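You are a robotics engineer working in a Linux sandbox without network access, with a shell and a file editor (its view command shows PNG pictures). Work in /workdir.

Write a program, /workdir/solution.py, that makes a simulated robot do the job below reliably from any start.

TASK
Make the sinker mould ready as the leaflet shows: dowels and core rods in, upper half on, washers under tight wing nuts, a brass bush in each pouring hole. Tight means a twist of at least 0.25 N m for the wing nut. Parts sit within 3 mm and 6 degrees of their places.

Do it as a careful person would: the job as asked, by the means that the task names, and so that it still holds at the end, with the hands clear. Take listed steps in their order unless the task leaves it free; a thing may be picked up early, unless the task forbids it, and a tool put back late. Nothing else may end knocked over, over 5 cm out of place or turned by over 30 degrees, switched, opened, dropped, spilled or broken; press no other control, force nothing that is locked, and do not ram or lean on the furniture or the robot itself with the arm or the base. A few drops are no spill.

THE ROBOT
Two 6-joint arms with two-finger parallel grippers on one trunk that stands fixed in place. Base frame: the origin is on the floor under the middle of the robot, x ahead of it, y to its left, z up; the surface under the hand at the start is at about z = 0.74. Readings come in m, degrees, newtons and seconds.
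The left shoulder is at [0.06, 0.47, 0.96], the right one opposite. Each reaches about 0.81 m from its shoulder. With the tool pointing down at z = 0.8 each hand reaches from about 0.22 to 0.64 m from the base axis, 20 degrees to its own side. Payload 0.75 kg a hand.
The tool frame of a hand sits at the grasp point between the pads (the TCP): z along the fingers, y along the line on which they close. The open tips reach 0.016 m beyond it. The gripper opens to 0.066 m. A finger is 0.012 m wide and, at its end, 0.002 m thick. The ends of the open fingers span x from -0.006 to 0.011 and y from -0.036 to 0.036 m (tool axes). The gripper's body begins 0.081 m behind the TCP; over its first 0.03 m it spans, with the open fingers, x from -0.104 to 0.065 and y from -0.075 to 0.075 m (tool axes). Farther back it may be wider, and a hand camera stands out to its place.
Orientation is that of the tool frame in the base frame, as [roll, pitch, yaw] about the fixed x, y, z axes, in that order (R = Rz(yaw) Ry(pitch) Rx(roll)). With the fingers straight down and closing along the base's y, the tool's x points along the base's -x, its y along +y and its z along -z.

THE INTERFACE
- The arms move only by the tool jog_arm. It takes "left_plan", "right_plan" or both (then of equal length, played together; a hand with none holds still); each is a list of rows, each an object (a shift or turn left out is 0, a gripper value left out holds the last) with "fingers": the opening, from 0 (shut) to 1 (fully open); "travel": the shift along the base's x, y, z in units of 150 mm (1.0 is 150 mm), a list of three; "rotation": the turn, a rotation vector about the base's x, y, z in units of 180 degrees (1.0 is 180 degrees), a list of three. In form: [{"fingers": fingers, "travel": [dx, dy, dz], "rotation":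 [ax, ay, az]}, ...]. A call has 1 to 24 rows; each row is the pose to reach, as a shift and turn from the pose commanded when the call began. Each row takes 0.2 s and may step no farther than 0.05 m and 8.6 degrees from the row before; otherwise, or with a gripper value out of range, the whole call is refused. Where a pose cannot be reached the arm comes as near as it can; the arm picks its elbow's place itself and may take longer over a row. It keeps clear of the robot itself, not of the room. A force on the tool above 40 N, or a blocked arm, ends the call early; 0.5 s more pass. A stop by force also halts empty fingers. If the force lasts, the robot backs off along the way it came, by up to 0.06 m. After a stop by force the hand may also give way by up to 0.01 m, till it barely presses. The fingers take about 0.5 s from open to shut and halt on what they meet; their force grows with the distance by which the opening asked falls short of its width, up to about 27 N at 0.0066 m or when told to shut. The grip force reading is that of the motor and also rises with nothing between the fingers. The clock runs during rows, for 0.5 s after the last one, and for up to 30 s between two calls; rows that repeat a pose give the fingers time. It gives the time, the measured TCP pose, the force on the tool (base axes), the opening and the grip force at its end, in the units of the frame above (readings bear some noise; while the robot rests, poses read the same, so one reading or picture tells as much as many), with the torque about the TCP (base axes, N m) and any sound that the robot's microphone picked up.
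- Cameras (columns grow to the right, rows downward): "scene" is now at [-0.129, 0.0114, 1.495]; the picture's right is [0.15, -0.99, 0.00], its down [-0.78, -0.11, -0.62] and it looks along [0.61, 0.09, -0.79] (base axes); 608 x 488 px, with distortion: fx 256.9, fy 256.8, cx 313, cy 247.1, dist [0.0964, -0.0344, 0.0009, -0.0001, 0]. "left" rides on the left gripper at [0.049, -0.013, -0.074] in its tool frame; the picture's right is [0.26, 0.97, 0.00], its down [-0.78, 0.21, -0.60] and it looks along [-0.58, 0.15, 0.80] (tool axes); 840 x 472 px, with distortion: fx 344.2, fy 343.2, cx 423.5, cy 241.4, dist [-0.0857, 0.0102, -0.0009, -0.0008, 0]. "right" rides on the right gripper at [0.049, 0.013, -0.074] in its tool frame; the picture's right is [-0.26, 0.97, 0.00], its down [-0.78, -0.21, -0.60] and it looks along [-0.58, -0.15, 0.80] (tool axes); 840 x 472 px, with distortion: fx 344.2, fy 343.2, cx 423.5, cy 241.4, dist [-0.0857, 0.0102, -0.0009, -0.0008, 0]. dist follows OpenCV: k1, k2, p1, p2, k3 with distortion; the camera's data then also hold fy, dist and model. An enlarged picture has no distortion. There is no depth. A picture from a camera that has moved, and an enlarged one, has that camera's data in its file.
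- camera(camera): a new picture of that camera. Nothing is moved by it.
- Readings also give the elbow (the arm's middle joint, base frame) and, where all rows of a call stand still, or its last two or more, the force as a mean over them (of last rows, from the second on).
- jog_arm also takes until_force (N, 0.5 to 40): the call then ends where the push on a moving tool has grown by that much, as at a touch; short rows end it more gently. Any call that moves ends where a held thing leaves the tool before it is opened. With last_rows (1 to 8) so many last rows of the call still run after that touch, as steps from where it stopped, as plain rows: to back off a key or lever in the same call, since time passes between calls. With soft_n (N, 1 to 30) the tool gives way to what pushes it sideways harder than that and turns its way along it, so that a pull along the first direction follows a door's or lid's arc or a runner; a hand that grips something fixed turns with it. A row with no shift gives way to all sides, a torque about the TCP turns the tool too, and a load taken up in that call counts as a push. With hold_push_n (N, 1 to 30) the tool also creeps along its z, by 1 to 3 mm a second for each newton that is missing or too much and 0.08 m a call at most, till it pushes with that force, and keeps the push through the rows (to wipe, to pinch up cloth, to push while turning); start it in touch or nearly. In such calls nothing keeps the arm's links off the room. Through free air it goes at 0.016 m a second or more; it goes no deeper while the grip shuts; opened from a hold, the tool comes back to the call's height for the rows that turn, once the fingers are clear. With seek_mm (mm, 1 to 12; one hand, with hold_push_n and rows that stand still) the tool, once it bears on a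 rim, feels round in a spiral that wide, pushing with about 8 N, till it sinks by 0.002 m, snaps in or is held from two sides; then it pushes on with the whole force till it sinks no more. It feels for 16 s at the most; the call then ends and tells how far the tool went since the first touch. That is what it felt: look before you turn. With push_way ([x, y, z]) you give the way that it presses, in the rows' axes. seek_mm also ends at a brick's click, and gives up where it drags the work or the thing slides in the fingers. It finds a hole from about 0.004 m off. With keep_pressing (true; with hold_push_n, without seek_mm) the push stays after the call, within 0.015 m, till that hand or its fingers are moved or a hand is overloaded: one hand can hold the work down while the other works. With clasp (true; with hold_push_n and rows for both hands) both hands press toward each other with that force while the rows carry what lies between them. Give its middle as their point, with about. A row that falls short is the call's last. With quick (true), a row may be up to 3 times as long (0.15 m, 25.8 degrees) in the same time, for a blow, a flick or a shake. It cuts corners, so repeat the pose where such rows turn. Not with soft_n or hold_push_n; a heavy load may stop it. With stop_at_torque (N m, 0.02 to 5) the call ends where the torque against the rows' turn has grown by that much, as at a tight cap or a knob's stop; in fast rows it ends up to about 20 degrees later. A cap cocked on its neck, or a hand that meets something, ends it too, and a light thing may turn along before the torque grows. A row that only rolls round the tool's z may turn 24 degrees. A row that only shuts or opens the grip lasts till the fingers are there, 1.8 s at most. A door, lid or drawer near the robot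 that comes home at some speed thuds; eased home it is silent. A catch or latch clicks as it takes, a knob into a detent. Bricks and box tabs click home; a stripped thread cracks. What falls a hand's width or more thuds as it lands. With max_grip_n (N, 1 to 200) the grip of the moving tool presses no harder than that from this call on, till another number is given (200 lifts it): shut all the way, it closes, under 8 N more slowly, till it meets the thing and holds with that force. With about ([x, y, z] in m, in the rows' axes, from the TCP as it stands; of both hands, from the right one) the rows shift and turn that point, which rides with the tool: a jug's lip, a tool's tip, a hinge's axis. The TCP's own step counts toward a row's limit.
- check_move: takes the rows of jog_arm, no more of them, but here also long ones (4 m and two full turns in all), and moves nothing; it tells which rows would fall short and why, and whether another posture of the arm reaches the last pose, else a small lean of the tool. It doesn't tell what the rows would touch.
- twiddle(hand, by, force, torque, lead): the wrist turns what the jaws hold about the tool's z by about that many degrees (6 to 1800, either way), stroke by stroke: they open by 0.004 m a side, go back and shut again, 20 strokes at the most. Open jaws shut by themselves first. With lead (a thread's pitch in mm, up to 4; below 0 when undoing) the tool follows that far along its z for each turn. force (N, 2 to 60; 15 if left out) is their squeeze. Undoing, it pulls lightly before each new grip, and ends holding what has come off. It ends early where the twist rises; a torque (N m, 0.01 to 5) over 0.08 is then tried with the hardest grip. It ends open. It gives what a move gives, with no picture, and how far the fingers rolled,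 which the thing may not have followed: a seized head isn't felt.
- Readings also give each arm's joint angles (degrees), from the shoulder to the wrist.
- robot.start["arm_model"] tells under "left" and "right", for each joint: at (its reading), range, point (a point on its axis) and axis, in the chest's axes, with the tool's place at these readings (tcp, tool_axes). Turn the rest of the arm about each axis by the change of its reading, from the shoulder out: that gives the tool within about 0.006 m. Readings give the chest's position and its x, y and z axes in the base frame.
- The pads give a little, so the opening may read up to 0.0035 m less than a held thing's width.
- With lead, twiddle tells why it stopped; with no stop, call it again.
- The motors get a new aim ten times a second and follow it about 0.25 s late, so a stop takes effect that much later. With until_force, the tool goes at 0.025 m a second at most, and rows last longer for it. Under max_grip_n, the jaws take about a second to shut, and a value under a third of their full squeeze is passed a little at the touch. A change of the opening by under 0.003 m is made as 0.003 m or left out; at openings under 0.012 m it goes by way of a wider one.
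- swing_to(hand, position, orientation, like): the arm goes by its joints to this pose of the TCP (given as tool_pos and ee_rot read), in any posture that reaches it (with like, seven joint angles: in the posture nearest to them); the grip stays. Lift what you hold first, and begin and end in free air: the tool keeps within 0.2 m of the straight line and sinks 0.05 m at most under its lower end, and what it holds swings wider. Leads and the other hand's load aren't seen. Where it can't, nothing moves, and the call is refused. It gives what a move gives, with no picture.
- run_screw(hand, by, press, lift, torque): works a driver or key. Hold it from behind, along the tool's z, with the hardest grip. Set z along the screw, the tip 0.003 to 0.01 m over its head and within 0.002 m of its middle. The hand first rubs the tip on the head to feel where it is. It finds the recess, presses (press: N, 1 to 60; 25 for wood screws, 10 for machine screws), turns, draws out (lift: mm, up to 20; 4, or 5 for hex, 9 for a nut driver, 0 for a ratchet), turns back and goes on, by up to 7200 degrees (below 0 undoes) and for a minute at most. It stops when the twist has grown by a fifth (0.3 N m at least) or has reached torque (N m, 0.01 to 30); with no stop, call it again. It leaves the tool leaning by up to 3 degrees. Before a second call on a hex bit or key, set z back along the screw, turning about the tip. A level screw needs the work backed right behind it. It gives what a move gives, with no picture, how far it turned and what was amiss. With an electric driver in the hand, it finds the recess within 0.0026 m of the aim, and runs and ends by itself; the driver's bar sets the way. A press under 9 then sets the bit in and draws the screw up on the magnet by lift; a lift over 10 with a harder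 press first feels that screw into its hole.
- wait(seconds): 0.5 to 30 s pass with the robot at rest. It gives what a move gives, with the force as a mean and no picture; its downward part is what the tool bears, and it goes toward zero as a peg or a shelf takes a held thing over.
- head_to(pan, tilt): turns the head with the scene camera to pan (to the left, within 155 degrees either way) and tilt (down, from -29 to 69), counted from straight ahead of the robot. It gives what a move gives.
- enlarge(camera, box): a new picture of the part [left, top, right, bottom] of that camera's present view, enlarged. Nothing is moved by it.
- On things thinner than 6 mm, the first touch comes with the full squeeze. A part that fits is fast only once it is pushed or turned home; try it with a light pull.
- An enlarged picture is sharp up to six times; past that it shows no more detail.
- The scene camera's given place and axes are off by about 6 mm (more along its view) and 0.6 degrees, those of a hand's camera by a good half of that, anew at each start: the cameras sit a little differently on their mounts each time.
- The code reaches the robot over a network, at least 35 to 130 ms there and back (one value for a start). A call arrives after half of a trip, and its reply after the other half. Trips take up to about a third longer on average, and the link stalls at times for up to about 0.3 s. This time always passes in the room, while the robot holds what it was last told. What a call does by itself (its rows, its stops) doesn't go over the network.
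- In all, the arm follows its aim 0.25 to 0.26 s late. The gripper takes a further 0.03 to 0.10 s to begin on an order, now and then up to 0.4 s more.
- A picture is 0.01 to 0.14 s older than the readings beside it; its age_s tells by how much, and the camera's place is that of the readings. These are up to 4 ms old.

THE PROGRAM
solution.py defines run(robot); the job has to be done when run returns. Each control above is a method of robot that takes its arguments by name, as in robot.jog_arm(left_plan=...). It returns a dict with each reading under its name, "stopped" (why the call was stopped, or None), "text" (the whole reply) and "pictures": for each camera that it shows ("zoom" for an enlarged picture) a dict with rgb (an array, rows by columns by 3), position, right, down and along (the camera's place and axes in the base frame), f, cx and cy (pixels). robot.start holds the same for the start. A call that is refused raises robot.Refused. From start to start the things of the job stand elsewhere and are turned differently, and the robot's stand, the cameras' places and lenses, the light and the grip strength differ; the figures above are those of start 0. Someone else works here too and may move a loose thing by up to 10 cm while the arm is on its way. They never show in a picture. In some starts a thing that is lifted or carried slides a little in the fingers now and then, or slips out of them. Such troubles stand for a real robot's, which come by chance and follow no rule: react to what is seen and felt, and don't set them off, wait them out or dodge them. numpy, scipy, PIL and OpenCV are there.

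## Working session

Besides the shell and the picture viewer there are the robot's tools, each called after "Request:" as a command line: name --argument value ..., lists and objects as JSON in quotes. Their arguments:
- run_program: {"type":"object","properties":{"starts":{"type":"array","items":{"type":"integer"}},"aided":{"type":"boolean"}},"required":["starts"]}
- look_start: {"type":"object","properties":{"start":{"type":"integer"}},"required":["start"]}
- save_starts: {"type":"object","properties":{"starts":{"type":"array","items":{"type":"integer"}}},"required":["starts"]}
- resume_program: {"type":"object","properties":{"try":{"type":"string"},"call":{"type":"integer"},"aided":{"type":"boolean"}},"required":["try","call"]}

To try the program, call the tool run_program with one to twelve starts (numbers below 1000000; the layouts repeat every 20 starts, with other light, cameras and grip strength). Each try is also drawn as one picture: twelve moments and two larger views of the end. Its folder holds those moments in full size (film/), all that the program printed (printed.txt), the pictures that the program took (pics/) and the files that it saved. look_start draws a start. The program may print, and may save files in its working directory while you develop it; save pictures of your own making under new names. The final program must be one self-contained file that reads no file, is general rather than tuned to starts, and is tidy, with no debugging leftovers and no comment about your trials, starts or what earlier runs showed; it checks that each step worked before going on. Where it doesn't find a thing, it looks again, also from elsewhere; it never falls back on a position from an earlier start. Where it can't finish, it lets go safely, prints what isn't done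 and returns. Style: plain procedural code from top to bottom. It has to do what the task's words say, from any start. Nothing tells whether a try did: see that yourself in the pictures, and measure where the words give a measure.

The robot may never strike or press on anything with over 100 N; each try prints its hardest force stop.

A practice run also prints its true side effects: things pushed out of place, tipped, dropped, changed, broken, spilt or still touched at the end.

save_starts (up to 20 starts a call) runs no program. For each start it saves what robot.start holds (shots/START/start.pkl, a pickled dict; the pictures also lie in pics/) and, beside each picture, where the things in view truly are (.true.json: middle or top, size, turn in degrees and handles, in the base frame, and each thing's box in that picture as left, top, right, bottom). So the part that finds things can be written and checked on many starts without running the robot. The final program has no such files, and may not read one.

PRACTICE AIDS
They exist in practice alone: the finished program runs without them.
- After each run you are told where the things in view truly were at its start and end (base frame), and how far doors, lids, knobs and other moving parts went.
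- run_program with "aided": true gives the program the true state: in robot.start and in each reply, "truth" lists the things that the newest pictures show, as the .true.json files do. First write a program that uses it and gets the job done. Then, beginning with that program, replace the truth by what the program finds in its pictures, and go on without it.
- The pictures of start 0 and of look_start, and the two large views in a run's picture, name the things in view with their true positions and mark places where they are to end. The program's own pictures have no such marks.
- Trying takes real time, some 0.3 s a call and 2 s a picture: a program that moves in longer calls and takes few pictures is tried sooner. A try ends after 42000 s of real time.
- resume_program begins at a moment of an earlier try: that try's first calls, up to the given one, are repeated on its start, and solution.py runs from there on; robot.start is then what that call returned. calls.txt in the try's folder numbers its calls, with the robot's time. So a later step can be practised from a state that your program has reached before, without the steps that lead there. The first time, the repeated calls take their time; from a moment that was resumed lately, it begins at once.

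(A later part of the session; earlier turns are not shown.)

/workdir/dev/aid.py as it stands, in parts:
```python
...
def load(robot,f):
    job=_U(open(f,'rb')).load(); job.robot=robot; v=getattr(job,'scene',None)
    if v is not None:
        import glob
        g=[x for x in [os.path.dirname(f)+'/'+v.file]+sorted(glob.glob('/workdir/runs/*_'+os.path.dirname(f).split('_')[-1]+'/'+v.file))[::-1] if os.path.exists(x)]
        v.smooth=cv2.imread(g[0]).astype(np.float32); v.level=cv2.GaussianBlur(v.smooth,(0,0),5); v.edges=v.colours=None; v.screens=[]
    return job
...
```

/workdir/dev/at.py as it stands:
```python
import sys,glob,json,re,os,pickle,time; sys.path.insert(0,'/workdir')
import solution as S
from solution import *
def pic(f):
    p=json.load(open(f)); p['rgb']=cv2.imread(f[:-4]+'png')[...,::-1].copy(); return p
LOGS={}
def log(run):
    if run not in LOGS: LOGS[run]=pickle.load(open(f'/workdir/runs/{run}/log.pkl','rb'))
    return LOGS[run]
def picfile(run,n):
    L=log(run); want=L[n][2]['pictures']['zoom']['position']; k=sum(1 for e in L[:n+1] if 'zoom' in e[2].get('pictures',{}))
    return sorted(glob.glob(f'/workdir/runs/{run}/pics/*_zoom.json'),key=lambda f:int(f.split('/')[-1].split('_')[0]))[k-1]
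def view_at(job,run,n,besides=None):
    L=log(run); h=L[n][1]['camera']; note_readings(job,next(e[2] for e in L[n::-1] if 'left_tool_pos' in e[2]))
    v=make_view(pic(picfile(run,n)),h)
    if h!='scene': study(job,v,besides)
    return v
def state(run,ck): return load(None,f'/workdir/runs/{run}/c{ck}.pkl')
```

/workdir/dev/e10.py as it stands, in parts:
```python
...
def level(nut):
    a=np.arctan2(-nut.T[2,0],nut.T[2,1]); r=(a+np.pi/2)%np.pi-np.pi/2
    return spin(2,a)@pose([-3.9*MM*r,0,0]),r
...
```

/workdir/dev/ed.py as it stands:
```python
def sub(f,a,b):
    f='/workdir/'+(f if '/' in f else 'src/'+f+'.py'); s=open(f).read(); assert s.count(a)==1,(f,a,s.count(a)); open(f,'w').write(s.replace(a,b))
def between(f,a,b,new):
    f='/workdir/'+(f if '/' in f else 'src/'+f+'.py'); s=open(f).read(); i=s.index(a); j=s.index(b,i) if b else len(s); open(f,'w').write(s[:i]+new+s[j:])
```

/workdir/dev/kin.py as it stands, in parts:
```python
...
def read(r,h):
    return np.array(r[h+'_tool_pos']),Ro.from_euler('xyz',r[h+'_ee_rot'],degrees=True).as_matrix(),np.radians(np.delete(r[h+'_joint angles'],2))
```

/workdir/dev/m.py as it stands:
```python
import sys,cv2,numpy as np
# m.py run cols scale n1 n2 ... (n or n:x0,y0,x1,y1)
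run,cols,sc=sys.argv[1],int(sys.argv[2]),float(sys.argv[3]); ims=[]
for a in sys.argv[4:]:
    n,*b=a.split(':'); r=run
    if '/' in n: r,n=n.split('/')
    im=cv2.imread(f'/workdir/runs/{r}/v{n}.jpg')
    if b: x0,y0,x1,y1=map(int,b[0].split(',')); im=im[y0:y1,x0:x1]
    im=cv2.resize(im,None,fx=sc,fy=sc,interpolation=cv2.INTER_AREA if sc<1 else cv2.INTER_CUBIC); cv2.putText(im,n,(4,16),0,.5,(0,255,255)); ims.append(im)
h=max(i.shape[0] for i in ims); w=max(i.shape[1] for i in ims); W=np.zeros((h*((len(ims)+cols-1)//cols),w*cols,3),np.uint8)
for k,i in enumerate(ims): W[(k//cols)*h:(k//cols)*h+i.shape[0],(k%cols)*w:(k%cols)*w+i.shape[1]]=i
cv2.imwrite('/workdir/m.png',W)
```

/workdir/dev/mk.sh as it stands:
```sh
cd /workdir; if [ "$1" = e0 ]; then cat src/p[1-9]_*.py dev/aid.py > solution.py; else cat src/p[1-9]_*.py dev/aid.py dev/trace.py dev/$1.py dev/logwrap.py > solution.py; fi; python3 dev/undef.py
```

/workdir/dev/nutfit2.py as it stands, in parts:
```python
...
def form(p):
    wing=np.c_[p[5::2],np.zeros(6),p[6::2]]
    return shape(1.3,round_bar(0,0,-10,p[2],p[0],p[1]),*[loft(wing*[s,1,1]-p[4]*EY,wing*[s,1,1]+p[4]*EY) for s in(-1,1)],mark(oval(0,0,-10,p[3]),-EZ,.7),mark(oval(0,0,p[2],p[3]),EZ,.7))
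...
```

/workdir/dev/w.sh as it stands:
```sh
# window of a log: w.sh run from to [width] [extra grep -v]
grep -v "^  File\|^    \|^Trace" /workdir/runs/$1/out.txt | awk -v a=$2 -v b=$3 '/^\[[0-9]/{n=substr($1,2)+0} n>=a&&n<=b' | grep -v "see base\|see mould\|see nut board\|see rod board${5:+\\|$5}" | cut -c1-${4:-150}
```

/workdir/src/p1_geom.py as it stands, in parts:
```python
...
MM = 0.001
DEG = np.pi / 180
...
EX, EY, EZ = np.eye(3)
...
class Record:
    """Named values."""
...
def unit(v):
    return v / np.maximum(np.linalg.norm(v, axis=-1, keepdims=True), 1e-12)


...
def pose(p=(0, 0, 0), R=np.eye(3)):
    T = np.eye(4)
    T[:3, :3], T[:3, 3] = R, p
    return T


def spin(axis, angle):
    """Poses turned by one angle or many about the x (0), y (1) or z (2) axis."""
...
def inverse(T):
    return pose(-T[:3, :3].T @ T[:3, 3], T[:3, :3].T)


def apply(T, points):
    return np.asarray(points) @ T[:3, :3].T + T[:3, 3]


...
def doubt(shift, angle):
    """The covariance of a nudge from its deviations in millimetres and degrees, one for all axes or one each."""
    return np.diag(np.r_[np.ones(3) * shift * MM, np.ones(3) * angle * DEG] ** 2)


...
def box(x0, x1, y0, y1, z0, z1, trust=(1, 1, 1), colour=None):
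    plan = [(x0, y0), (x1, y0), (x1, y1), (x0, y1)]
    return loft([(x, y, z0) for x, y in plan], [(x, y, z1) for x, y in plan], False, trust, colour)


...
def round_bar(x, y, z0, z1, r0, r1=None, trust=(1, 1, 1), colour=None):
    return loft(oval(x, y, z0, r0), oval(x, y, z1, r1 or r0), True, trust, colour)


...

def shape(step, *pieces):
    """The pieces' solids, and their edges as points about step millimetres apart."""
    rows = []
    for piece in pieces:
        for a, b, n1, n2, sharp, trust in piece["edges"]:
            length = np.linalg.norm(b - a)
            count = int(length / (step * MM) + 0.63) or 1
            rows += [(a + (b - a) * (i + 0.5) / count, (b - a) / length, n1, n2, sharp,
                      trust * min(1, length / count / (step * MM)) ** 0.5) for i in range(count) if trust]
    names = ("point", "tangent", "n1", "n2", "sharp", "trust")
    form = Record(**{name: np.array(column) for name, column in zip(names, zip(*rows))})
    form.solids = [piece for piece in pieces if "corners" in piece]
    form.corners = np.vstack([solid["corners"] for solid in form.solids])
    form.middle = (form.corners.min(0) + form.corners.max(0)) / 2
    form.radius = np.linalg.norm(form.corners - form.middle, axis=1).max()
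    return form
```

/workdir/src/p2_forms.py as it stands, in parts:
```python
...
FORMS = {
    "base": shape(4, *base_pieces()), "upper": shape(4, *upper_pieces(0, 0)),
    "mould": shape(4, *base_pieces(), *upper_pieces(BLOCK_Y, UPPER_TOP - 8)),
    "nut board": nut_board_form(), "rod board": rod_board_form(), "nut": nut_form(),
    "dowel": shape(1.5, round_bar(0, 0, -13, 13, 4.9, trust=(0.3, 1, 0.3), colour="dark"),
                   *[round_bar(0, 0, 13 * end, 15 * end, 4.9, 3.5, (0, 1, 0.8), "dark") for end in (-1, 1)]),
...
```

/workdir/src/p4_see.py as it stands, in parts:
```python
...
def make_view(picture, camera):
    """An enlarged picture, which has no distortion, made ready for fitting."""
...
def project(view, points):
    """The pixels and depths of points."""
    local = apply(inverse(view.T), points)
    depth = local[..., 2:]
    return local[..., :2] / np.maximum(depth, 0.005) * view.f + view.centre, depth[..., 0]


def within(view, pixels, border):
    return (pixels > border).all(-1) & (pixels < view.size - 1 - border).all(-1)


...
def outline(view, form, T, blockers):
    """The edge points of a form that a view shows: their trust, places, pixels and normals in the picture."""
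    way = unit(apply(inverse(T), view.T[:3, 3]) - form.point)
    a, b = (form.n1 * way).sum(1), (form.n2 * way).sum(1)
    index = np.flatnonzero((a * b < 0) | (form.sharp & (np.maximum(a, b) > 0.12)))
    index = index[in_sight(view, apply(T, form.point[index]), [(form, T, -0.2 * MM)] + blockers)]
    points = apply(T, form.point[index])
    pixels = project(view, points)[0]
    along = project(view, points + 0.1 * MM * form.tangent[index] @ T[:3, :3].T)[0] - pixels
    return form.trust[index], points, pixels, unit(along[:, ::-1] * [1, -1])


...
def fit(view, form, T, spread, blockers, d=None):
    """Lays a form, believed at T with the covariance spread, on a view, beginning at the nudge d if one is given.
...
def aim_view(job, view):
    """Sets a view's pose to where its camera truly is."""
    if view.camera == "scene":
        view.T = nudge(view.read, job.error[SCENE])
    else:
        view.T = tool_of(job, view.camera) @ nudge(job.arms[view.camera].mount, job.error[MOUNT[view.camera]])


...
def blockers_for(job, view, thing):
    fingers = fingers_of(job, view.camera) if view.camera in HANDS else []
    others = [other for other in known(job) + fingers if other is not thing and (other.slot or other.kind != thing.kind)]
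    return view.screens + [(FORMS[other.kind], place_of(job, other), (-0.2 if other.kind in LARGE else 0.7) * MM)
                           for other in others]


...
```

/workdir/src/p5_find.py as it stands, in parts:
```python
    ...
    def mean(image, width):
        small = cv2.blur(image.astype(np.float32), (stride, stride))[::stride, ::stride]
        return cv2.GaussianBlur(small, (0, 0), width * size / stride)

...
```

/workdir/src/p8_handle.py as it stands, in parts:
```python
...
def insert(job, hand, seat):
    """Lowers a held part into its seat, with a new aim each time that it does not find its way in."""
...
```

```bash
cd /workdir; bash dev/w.sh 041_start132 195 330 150 "jaws" | head -90
```

```text
[198]   see dowel held 0.80 w49 [-0.0, 0.0, 0.0, -0.3, -0.0, 0.2] err[-7.4, -3.3, 0.6] tilt 0/0
[198]   misfit [[-0.3, -0.1, 19.5]] F [ 0.4  1.5 -0.1]
[199]   misfit [[0.4, -0.4, 12.4]] F [ 8.7 11.   0. ]
[200]   misfit [[0.1, 0.3, 12.4]] F [6.8 7.6 0.1]
[201]   misfit [[0.1, 0.1, 9.8]] F [6.4 7.6 0.3]
[202]   misfit [[0.2, 0.3, 3.3]] F [ 7.8 10.7 -0.3]
[203]   misfit [[-0.1, 0.2, 0.4]] F [ -9.6 -15.    3.4]
[203]   misfit [[-0.1, 0.2, 0.4]] F [ -9.6 -15.    3.4]
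[203]   misfit [[-0.1, 0.2, 0.4]] F [ -9.6 -15.    3.4]
[206]   see dowel  0.72 w42 [-0.1, 0.0, 0.3, -0.2, -0.3, 0.0] err[-7.1, -3.1, 0.3] tilt 0/0
[206] SEATED dowel#3 [-0.1, 0.1, 0.3] 0.4
[206] PICK rod#7 [449.4, 387.2, 758.8] up [-0.02, 1.0, -0.0] left grip 51 cost 1.2/0.5
[210]   see rod  0.81 w86 [-0.4, 0.0, 0.7, 1.8, -1.5, 0.3] err[-6.0, -2.8, 1.4] tilt 88/0
[212]   see rod  0.79 w93 [-0.0, 0.5, 1.1, 0.5, -1.0, 0.1] err[-6.0, -2.4, 2.6] tilt 87/0
[222]   see rod held 0.79 w69 [0.1, -0.4, -1.1, -1.8, 0.5, 0.1] err[-5.3, -3.2, 2.3] tilt 88/3
[222] INSERT [68.0, 4.5, 32.0]
[224]   see rod held 0.78 w76 [0.3, -0.1, -0.7, 0.8, 0.2, -0.4] err[-7.0, -3.2, 2.8] tilt 90/4
[229]   see rod held 0.76 w76 [0.2, -0.0, -0.4, -0.2, 0.1, -0.1] err[-7.8, -3.1, 2.6] tilt 91/5
[229]   misfit [[0.6, 0.0, 7.8], [0.6, -0.0, 7.0]] F [ 6.1 -8.6  1.7]
[232]   misfit [[0.3, 0.0, 6.9], [0.3, -0.0, 5.9]] F [  8.7 -10.6   1.2]
[233]   misfit [[0.8, 0.0, 4.8], [0.8, -0.1, 3.5]] F [ 9.5 -9.5  1.5]
[234]   misfit [[0.8, -0.4, 2.9], [0.7, -0.5, 1.2]] F [  9.9 -10.7   5. ]
[235]   misfit [[1.6, -2.3, 3.5], [1.7, -2.2, 2.8]] F [-13.6  14.5   4.6]
[235]   misfit [[1.6, -2.3, 3.5], [1.7, -2.2, 2.8]] F [-13.6  14.5   4.6]
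[238]   see rod  0.77 w87 [0.6, -1.2, 5.3, -0.1, 0.2, -0.9] err[-8.7, -1.3, 4.3] tilt 90/2
[238] !UNSEATED rod#7 [-0.4, -1.3, 5.3] 0.9
!! the rod does not sit right
[238] CLEAR
[252]   see upper  0.82 w315 [0.0, 0.1, -0.1, -0.0, 0.1, -0.1] err[-10.0, -3.2, 0.5] tilt 0/0
[252] SURVEY doubts []
[252] !UNSEATED rod#7 [-0.9, -2.3, 3.5] 1.3
[252] PICK rod#7 [437.6, 36.1, 775.5] up [1.0, -0.0, -0.02] left grip 50 cost 1.2/0.4
[254]   see rod  0.78 w81 [0.1, 0.3, 0.2, -0.1, -0.3, -0.1] err[-8.3, -1.7, 2.7] tilt 91/2
[256]   see rod  0.75 w89 [-0.6, 0.6, 0.6, 1.1, 0.4, 0.3] err[-8.8, -1.1, 3.3] tilt 90/2
[265]   see rod held 0.72 w71 [-0.6, -0.5, 0.0, -0.6, -0.1, 0.1] err[-9.3, -1.4, 2.3] tilt 89/1
[265] INSERT [68.0, 4.5, 32.0]
[267]   see rod held 0.72 w71 [-0.3, 0.0, -0.0, 0.3, 0.3, -0.1] err[-8.2, -1.5, 2.9] tilt 90/2
[272]   see rod held 0.78 w72 [-0.4, 0.0, -0.1, -0.3, 0.7, -0.1] err[-8.4, -2.1, 3.3] tilt 90/2
[272]   misfit [[1.2, -1.2, 8.2], [1.0, -1.5, 8.5]] F [ 7.7 -7.6 -0.2]
[275]   misfit [[0.1, 0.3, 6.1], [0.2, 0.4, 6.6]] F [ 7.  -8.2 -0.1]
[276]   misfit [[0.6, -0.5, 3.9], [0.6, -0.5, 3.6]] F [ 8.1 -8.7  3.4]
[277]   misfit [[1.0, -1.1, 3.6], [1.1, -1.0, 2.8]] F [ 9.1 -9.9  5. ]
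[278]   misfit [[1.7, -2.2, 3.2], [1.6, -2.3, 1.1]] F [  7.8 -10.3   6.2]
[278]   misfit [[1.7, -2.2, 3.2], [1.6, -2.3, 1.1]] F [  7.8 -10.3   6.2]
[281]   see rod  0.76 w86 [1.0, -1.7, 5.0, 0.0, -0.0, -0.4] err[-8.4, -1.6, 4.0] tilt 90/2
[281] !UNSEATED rod#7 [-0.5, -1.9, 5.0] 0.4
!! the rod does not sit right
[281] CLEAR
[295]   see upper  0.82 w313 [0.0, -0.0, -0.1, -0.0, 0.0, -0.0] err[-9.8, -3.3, 0.4] tilt 0/0
[295] SURVEY doubts []
[295] !UNSEATED rod#7 [-0.9, -3.2, 3.2] 1.0
[295] PICK rod#7 [438.3, 35.5, 775.2] up [1.0, -0.0, -0.02] left grip 50 cost 1.2/0.4
[297]   see rod  0.79 w82 [0.2, 0.3, 0.3, -0.6, -0.1, -0.3] err[-7.6, -2.3, 2.5] tilt 91/2
[299]   see rod  0.72 w91 [-0.4, 0.1, 0.6, 1.3, 0.6, 0.5] err[-7.9, -2.2, 3.1] tilt 90/2
[307]   see rod held 0.76 w72 [0.0, -0.4, -0.4, -0.8, 1.2, 0.2] err[-7.7, -2.3, 3.2] tilt 87/0
[307] INSERT [0.0, 4.5, 32.0]
[309]   see rod held 0.78 w72 [0.0, -0.1, -0.4, -0.1, 0.4, 0.1] err[-9.1, -1.4, 3.5] tilt 90/3
[314]   see rod held 0.80 w72 [-0.1, -0.0, -0.2, -0.1, 0.3, -0.1] err[-8.6, -2.2, 3.1] tilt 90/4
[314]   misfit [[0.3, -0.6, 6.1], [0.3, -0.6, 5.8]] F [  6.6 -10.2   1.2]
[317]   misfit [[1.2, -1.1, 10.1], [1.1, -1.1, 10.1]] F [ 5.7 -9.1  0. ]
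[320]   misfit [[0.4, 0.3, 5.1], [0.4, 0.3, 4.8]] F [ 6.  -9.9  1.3]
[321]   misfit [[0.9, -0.4, 3.8], [0.9, -0.4, 3.0]] F [  8.4 -11.1   3.9]
[322]   misfit [[1.3, -1.0, 3.4], [1.4, -1.0, 1.7]] F [  7.1 -10.7   5.3]
[323]   misfit [[1.5, -1.5, 3.0], [1.6, -1.5, 0.3]] F [  7.6 -10.5   5. ]
[323]   misfit [[1.5, -1.5, 3.0], [1.6, -1.5, 0.3]] F [  7.6 -10.5   5. ]
[326]   see rod  0.73 w67 [0.3, -0.9, 4.6, 0.2, -0.6, -0.2] err[-9.6, -0.4, 3.6] tilt 90/2
[326] !UNSEATED rod#7 [-0.4, -0.8, 4.6] 0.3
!! the rod does not sit right
[326] CLEAR
```

```bash
cd /workdir; python3 dev/m.py 041_start132 2 1.0 212 229 238 281; python3 - <<'E'
import sys; sys.path.insert(0,'dev')
from at import *
L=log('041_start132')
for n in (238,281,326,405,448):
    tr=next(e[2]['truth'] for e in L[n::-1] if 'truth' in e[2]); b=[t for t in tr if 'base' in t['name']][0]
    B=pose(np.array(b['centre'])-.03*EZ)@spin(2,b['yaw']*DEG)
    print(n,[( (apply(inverse(B),t['centre'])*1e3).round(1),t['tilt'],t['yaw']-b['yaw'],t['size']) for t in tr if t['name']=='core rod' and np.linalg.norm(np.array(t['centre'])-b['centre'])<.12])
E
```

```text
238 [(array([67.3,  1.2, 33. ]), 2, 0.0, [0.013, 0.088, 0.013])]
281 [(array([67.3,  1.2, 33. ]), 2, 0.0, [0.013, 0.088, 0.013])]
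326 [(array([-0.7,  0.7, 33. ]), 2, 1.0, [0.013, 0.088, 0.013])]
405 [(array([-67.7,   5.2,  32. ]), 1, 1.0, [0.013, 0.088, 0.013]), (array([68. ,  1.9, 33. ]), 2, 0.0, [0.013, 0.088, 0.013])]
448 [(array([-67.7,   5.2,  32. ]), 1, 1.0, [0.013, 0.088, 0.013]), (array([33.2, -0.5, 33. ]), 2, 0.0, [0.013, 0.088, 0.013])]
```

View /workdir/m.png

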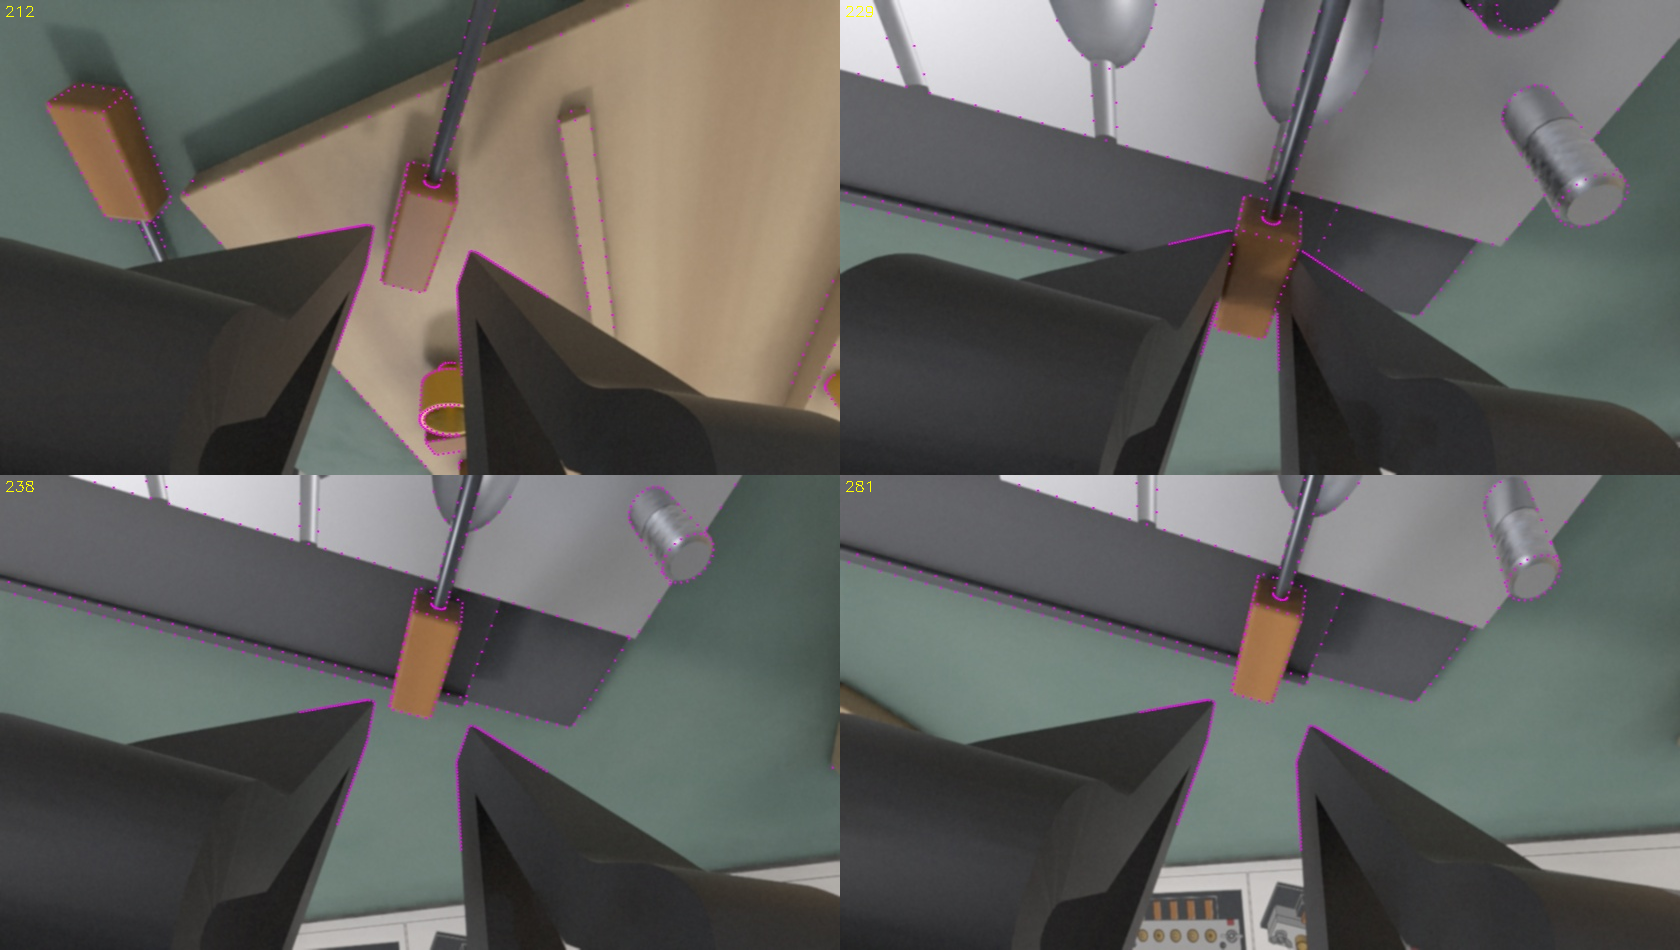

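```bash
cd /workdir; cat > dev/zb.py <<'E'
import sys,glob,re,numpy as np
for d in sorted(sum([glob.glob(f'runs/{r}_start*') for r in sys.argv[1:]],[])):
    try: txt=open(d+'/out.txt').read()
    except: continue
    E={}
    for m in re.finditer(r'see (\w+) (held)? ?0\.\d+ w\d+ \[.*?\] err\[(.*?), (.*?), (.*?)\]',txt):
        E.setdefault(m[1]+(m[2] or '')[:1].upper(),[]).append(float(m[5]))
    print(d[5:],' '.join(f'{k}{np.median(E[k]):+.1f}' for k in ('base','dowel','dowelH','rod','rodH','upper','washer','washerH','bush','bushH') if k in E))
E
python3 dev/zb.py 037 041
```

```text
037_start116 base+0.0 dowel+0.4 dowelH-0.1 rod+0.8 rodH-0.1 upper+0.5 washer+0.3 washerH-0.2 bush+0.6 bushH+0.1
037_start117 base+0.0 dowel+0.1 dowelH-0.2 rod+1.0 rodH+1.1 upper+0.7 washer+0.2 washerH-0.3 bush+1.0 bushH+0.7
037_start118 base+0.0 dowel+0.2 dowelH+0.0 rod+0.8 rodH+0.8 upper+0.4
037_start119 base+0.0 dowel+0.4 dowelH+0.0 rod+1.1 rodH-0.4 upper+0.5 washer+0.3 washerH-0.6 bush+0.8 bushH+0.5
037_start122 base+0.0 dowel+0.0 dowelH-0.7 rod+0.9 rodH+0.4 upper+0.4 washer+0.1 washerH-0.4
037_start123 base+0.0 dowel+0.1 dowelH+0.5 rod+1.0 rodH+0.5 upper+0.4 washer+0.4 washerH+0.1 bush+0.8 bushH+0.5
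037_start124 base+0.0 dowel+0.6 dowelH+0.1 rod+1.1 rodH+0.9 upper+0.6 washer+0.8 washerH+0.0 bush+0.9 bushH+0.1
037_start125 base+0.0 dowel+0.2 dowelH+0.5 rod+0.8 rodH+1.0 upper+0.4 washer+0.3 washerH-0.1 bush+0.8 bushH+0.4
041_start120 base+0.0 dowel+0.7 dowelH+0.9 rod+1.1 rodH+1.1 upper+0.5 washer+0.6 washerH+0.4 bush+0.8 bushH+0.6
041_start121 base+1.0 dowel+0.5 dowelH+1.2 rod+1.2 rodH+0.8 upper+0.3 washer+1.3 washerH+0.9
041_start126 base+0.0 dowel+0.2 dowelH+0.7 rod+1.2 rodH+2.1 upper+0.6 washer+0.3 washerH-0.5 bush+0.6 bushH+0.3
041_start127 base+0.0 dowel+0.4 dowelH+0.4 rod+0.9 rodH+1.4 upper+0.6 washer+0.5 washerH-0.1 bush+0.9 bushH+0.4
041_start128 base+0.0 upper+0.6
041_start129 base+0.0 dowel+0.3 dowelH-0.2 rod+0.9 rodH+0.5 upper+0.5 washer+0.5 washerH-0.4 bush+0.4 bushH+0.4
041_start130 base+0.0 dowel-0.1 dowelH-0.1 rod+1.1 rodH+1.0 upper+0.2 washer+0.3 washerH-0.3 bush+0.6 bushH+0.3
041_start131 base+0.0 dowel+0.3 dowelH+0.1 rod+0.8 rodH+0.1 upper+0.5 washer+0.4 washerH+0.1 bush+0.7 bushH+0.6
041_start132 base+0.0 dowel+0.2 dowelH+0.2 rod+3.1 rodH+2.8 upper+0.6
041_start133 base+0.0 upper+0.5
041_start134 base+0.0 dowel+0.5 dowelH+0.2 rod+0.8 rodH+1.0 upper+0.7 washer+0.7 washerH+0.2 bush+0.9 bushH+0.4
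041_start135 base+0.0 dowel+0.3 dowelH+0.2 rod+0.8 rodH+0.6 upper+0.5 washer+0.4 washerH-0.2 bush+0.7 bushH+0.7
```

```bash
cd /workdir; for k in dowel rod bush washer; do echo $k $(cat runs/041_start*/out.txt runs/037_start*/out.txt | grep -a "PICK\|jaws 0.0" | grep -A1 "PICK $k" | grep jaws | awk '{print $5}' | sort -n | uniq -c | awk '{printf "%s:%s ",$2,$1}'); done; cat dims.json dev/dims.json 2>/dev/null | head -c 1500; grep -h "UNSEATED rod\|SEATED rod" runs/041_start1[23][0-9]/out.txt | grep -v "UNS" | awk '{print $4,$5,$6}' | tr -d '[],' | python3 -c "
import sys,numpy as np
a=np.loadtxt(sys.stdin); print(a.mean(0),a.std(0),a.min(0),a.max(0))"
```

```text
dowel 8.4:3 8.5:3 8.6:10 8.7:7 8.8:9 8.9:5 9.0:2
rod 0.0:1 2.5:1 2.6:4 2.7:1 11.7:4 11.8:19 11.9:14 12.0:43 12.1:19 12.2:8
bush 20.3:1 20.4:2 20.5:14 20.6:9 20.7:18 20.8:16 20.9:10 21.0:3 21.1:7 21.2:1
washer 19.3:1 19.4:2 19.5:4 19.6:3 19.8:2 20.2:2 20.4:3 20.5:2 20.6:4 20.7:7 20.8:3 20.9:3 21.0:1
{"pl_t": 9.75, "bl_y": 17.93, "bl_z": 32.23, "bl_hx": 120, "bl_hy": 26.11, "stud_x": 106.03, "stud_r": 3.86, "stud_z": 59.97, "stud_r2": 3.16, "stud_z2": 59.76, "dow_x": 89.02, "dow_y": 15.03, "dh_r": 5.07, "pitch": 34.02, "gr": 2.14, "le_hx": 83.84, "le_y": -44.84, "le_z": 25.11, "lip_z": 28.11, "lip_w": 3.42, "ca0": 6.47, "ca1": 0.74, "cb0": 9.69, "cb1": 1.1, "red0": -112.1, "red1": -99.98, "us_r": 4.71, "ud_r": 5.31, "up_r": 5.19, "ured0": -25.0, "ured1": -16.96, "nb_hx": 129.84, "nb_hy": 109.84, "nb_t": 12, "nk_hx": 44.87, "nk_x": -0.02, "nk_y0": -24.91, "nk_y1": 0.98, "nk_z": 22.13, "nh_x": 24.99, "nh_y": -11.96, "nh_r": 5.6, "peg_y": -65.19, "peg_z": 16.59, "peg_r": 2.56, "rb_hx": 129.93, "rb_hy": 109.83, "rb_t": 12, "rk_hx": 114.92, "rk_y0": 52.03, "rk_y1": 77.9, "rk_z": 22.19, "rh_y": 65.04, "rh_r": 5.62, "ra_hx":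 114.93, "ra_y0": -14.9, "ra_y1": -9.1, "ra_z": 16.62, "d_r": 4.71, "d_r2": 3.76, "d_z2": 12.59, "d_r0": 2.56, "d_z0": -13.48, "w_r": 10.85, "w_i": 4.5, "w_h": 1.94, "h_w": 6.11, "h_y0": -43.93, "h_y1": -14.54, "r_r": 1.75, "r_y": 44.15, "b_r": 10.52, "b_z0": -2.88, "b_z1": 12.41, "b_s": 4.31, "b_zs": -10.01, "b_i": 10.0}[-1.37403840e-18  1.36633663e-01  1.06930693e+00] [0.22864214 0.71000248 0.98892306] [-0.6 -1.7 -1. ] [0.4 1.6 4.7]
```

```bash
cd /workdir; python3 - <<'E'
import sys; sys.path.insert(0,'dev')
from at import *
ims=[]
for n,b in ((212,(340,140,500,310)),(212,(30,70,190,240)),(238,(350,90,510,260)),(229,(350,180,510,350))):
    p=pic(picfile('041_start132',n))['rgb'][b[1]:b[3],b[0]:b[2],::-1]
    p=(255*(p/255)**.6).astype(np.uint8)
    ims.append(cv2.resize(p,None,fx=3,fy=3,interpolation=cv2.INTER_CUBIC))
cv2.imwrite('m.png',np.hstack(ims))
E
```

```text
(no output)
```

View /workdir/m.png

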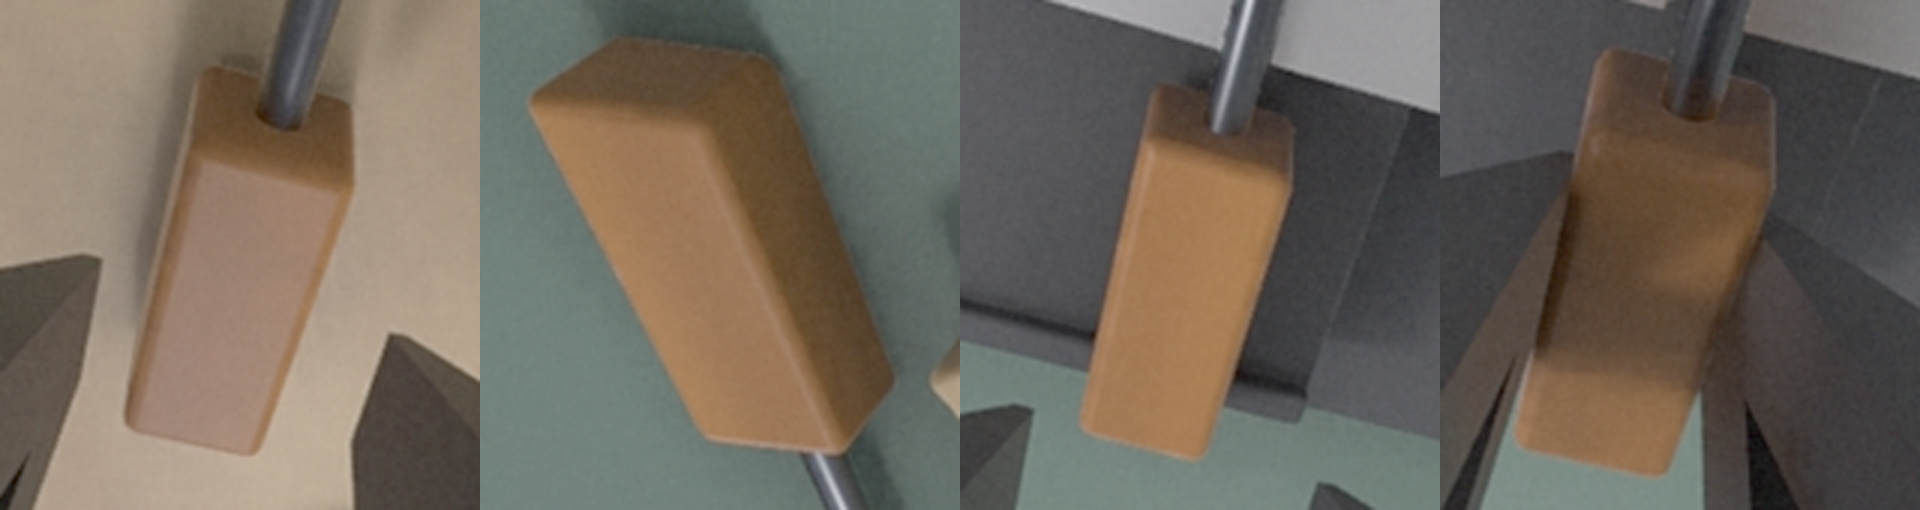

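```bash
cd /workdir; python3 - <<'E'
import sys,re; sys.path.insert(0,'dev')
from ed import *
sub('p2_forms' if 'def shape' in open('src/p2_forms.py').read() else 'p1_geom','''            rows += [(a + (b - a) * (i + 0.5) / count, (b - a) / length, n1, n2, sharp,
                      trust * min(1, length / count / (step * MM)) ** 0.5) for i in range(count) if trust]
    names = ("point", "tangent", "n1", "n2", "sharp", "trust")''','''            rows += [(a + (b - a) * (i + 0.5) / count, (b - a) / length, n1, n2, sharp, piece.get("rounding", 0) * MM,
                      trust * min(1, length / count / (step * MM)) ** 0.5) for i in range(count) if trust]
    names = ("point", "tangent", "n1", "n2", "sharp", "rounding", "trust")''')
sub('p4_see','''    points = apply(T, form.point[index])
    pixels = project(view, points)[0]
''','''    n1, n2, (a, b) = form.n1[index], form.n2[index], np.where(a * b < 0, np.abs([a, b]), 1)[:, index, None]
    points = apply(T, form.point[index] + form.rounding[index, None] * (unit(b * n1 + a * n2) - n1 - n2))
    pixels = project(view, points)[0]
''')
E
bash dev/mk.sh e0; cat > dev/rb.py <<'E'
import sys; sys.path.insert(0,'dev')
from at import *
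def rod(h,r,z0,z1,sr,zt,tr=1): return shape(2.5,dict(box(-h,h,-h,h,z0,z1,colour='orange'),rounding=r),round_bar(0,0,z1,zt,sr,trust=(.3,1,.7),colour='dark'))
if not os.path.exists('/tmp/rb.pkl'):
  cases=[]
  for d in sorted(glob.glob('runs/041_start*')+glob.glob('runs/037_start*')):
    run=d.split('/')[1]; txt=open(d+'/out.txt').read()
    cks=sorted(int(f.split('/c')[-1][:-4]) for f in glob.glob(d+'/c*.pkl'))
    for m in re.finditer(r'\[(\d+)\]   see rod  0\.\d+ .*\n\[\1\] !?(UN)?SEATED rod#(\d+)',txt):
        n=int(m[1])
        if n not in cks: continue
        job=state(run,n); th=job.things[int(m[3])]
        try: L=log(run)
        except: continue
        tr=next(e[2]['truth'] for e in L[n::-1] if 'truth' in e[2]); b=[t for t in tr if 'base' in t['name']]
        if not b or th.T is None: continue
        v=make_view(pic(picfile(run,n)),L[n][1]['camera']); aim_view(job,v); bl=blockers_for(job,v,th)
        rs=[t for t in tr if t['name']=='core rod']
        if not rs: continue
        off=job.base.T[:3,3]-(np.array(b[0]['centre'])-.03*EZ); t=min(rs,key=lambda t:np.linalg.norm(t['centre']+off-th.T[:3,3]))
        v.smooth=v.smooth.astype(np.float16); v.level=v.level.astype(np.uint8)
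        cases.append((run,n,vars(v),th.T,job.base.T,np.array(t['centre'])+off,[([k for k in FORMS if FORMS[k] is f][0],T,mg) for f,T,mg in bl]))
    LOGS.clear()
  pickle.dump(cases,open('/tmp/rb.pkl','wb'))
cases=pickle.load(open('/tmp/rb.pkl','rb')); print(len(cases))
for par in eval(sys.argv[1]):
    F=rod(*par); R=[]
    for run,n,v,T,B,c,bl in cases:
        v=Record(**v); v.smooth=v.smooth.astype(np.float32); v.level=v.level.astype(np.float32)
        bl=[(FORMS[k],X,mg) for k,X,mg in bl]; sp=doubt(np.array([1.5,1.5,4]),1.5)
        f=fit(v,F,T,sp,bl,np.zeros(6)); f=fit(v,F,f.T,sp,bl,np.zeros(6))
        tip=within(v,project(v,apply(T,[0,0,.04]))[0],0)
        R.append((tip,*((f.T[:3,3]-c)@B[:3,:3]*1e3),f.support,apply(inverse(B)@f.T,[0,0,-.029])[2]*1e3,apply(inverse(B)@f.T,[0,0,.03])[2]*1e3))
    R=np.array(R)
    print(par,*[f'| tip{k} n{(R[:,0]==k).sum()} {R[R[:,0]==k,2:].mean(0).round(2)} sd{R[R[:,0]==k,2:4].std(0).round(2)}' for k in (1,0)],flush=True)
E
python3 dev/rb.py "[(6.1,0,-44,-14.5,1.8,43.5),(6.5,1,-44,-14,1.8,44),(6.5,1.5,-44,-14,1.8,44),(6.5,1.2,-44,-14,2,44),(6.5,.8,-44,-14,2,44),(6.4,1,-44,-14,1.9,44)]"
```

```text
148
(6.1, 0, -44, -14.5, 1.8, 43.5) | tip1 n114 [-0.02  1.03  0.8  33.11 33.1 ] sd[0.83 0.84] | tip0 n34 [ 2.25  4.25  0.78 35.93 37.31] sd[1.71 2.35]
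(6.5, 1, -44, -14, 1.8, 44) | tip1 n114 [-0.18 -0.18  0.81 31.71 32.07] sd[0.66 0.64] | tip0 n34 [ 0.16  0.7   0.79 33.11 33.  ] sd[0.94 1.22]
(6.5, 1.5, -44, -14, 1.8, 44) | tip1 n114 [-0.21  0.46  0.8  32.58 32.47] sd[0.71 0.62] | tip0 n34 [ 0.59  1.44  0.79 33.98 33.59] sd[0.98 1.32]
(6.5, 1.2, -44, -14, 2, 44) | tip1 n114 [-0.19 -0.13  0.8  31.94 31.95] sd[0.69 0.62] | tip0 n34 [ 0.12  0.45  0.8  33.1  32.5 ] sd[0.83 0.96]
(6.5, 0.8, -44, -14, 2, 44) | tip1 n114 [-0.16 -0.58  0.8  31.3  31.69] sd[0.69 0.64] | tip0 n34 [-0.15 -0.01  0.8  32.51 32.17] sd[0.85 0.95]
(6.4, 1, -44, -14, 1.9, 44) | tip1 n114 [-0.17  0.2   0.81 32.21 32.33] sd[0.73 0.69] | tip0 n34 [ 0.62  1.6   0.8  33.91 34.  ] sd[0.99 1.4 ]
```

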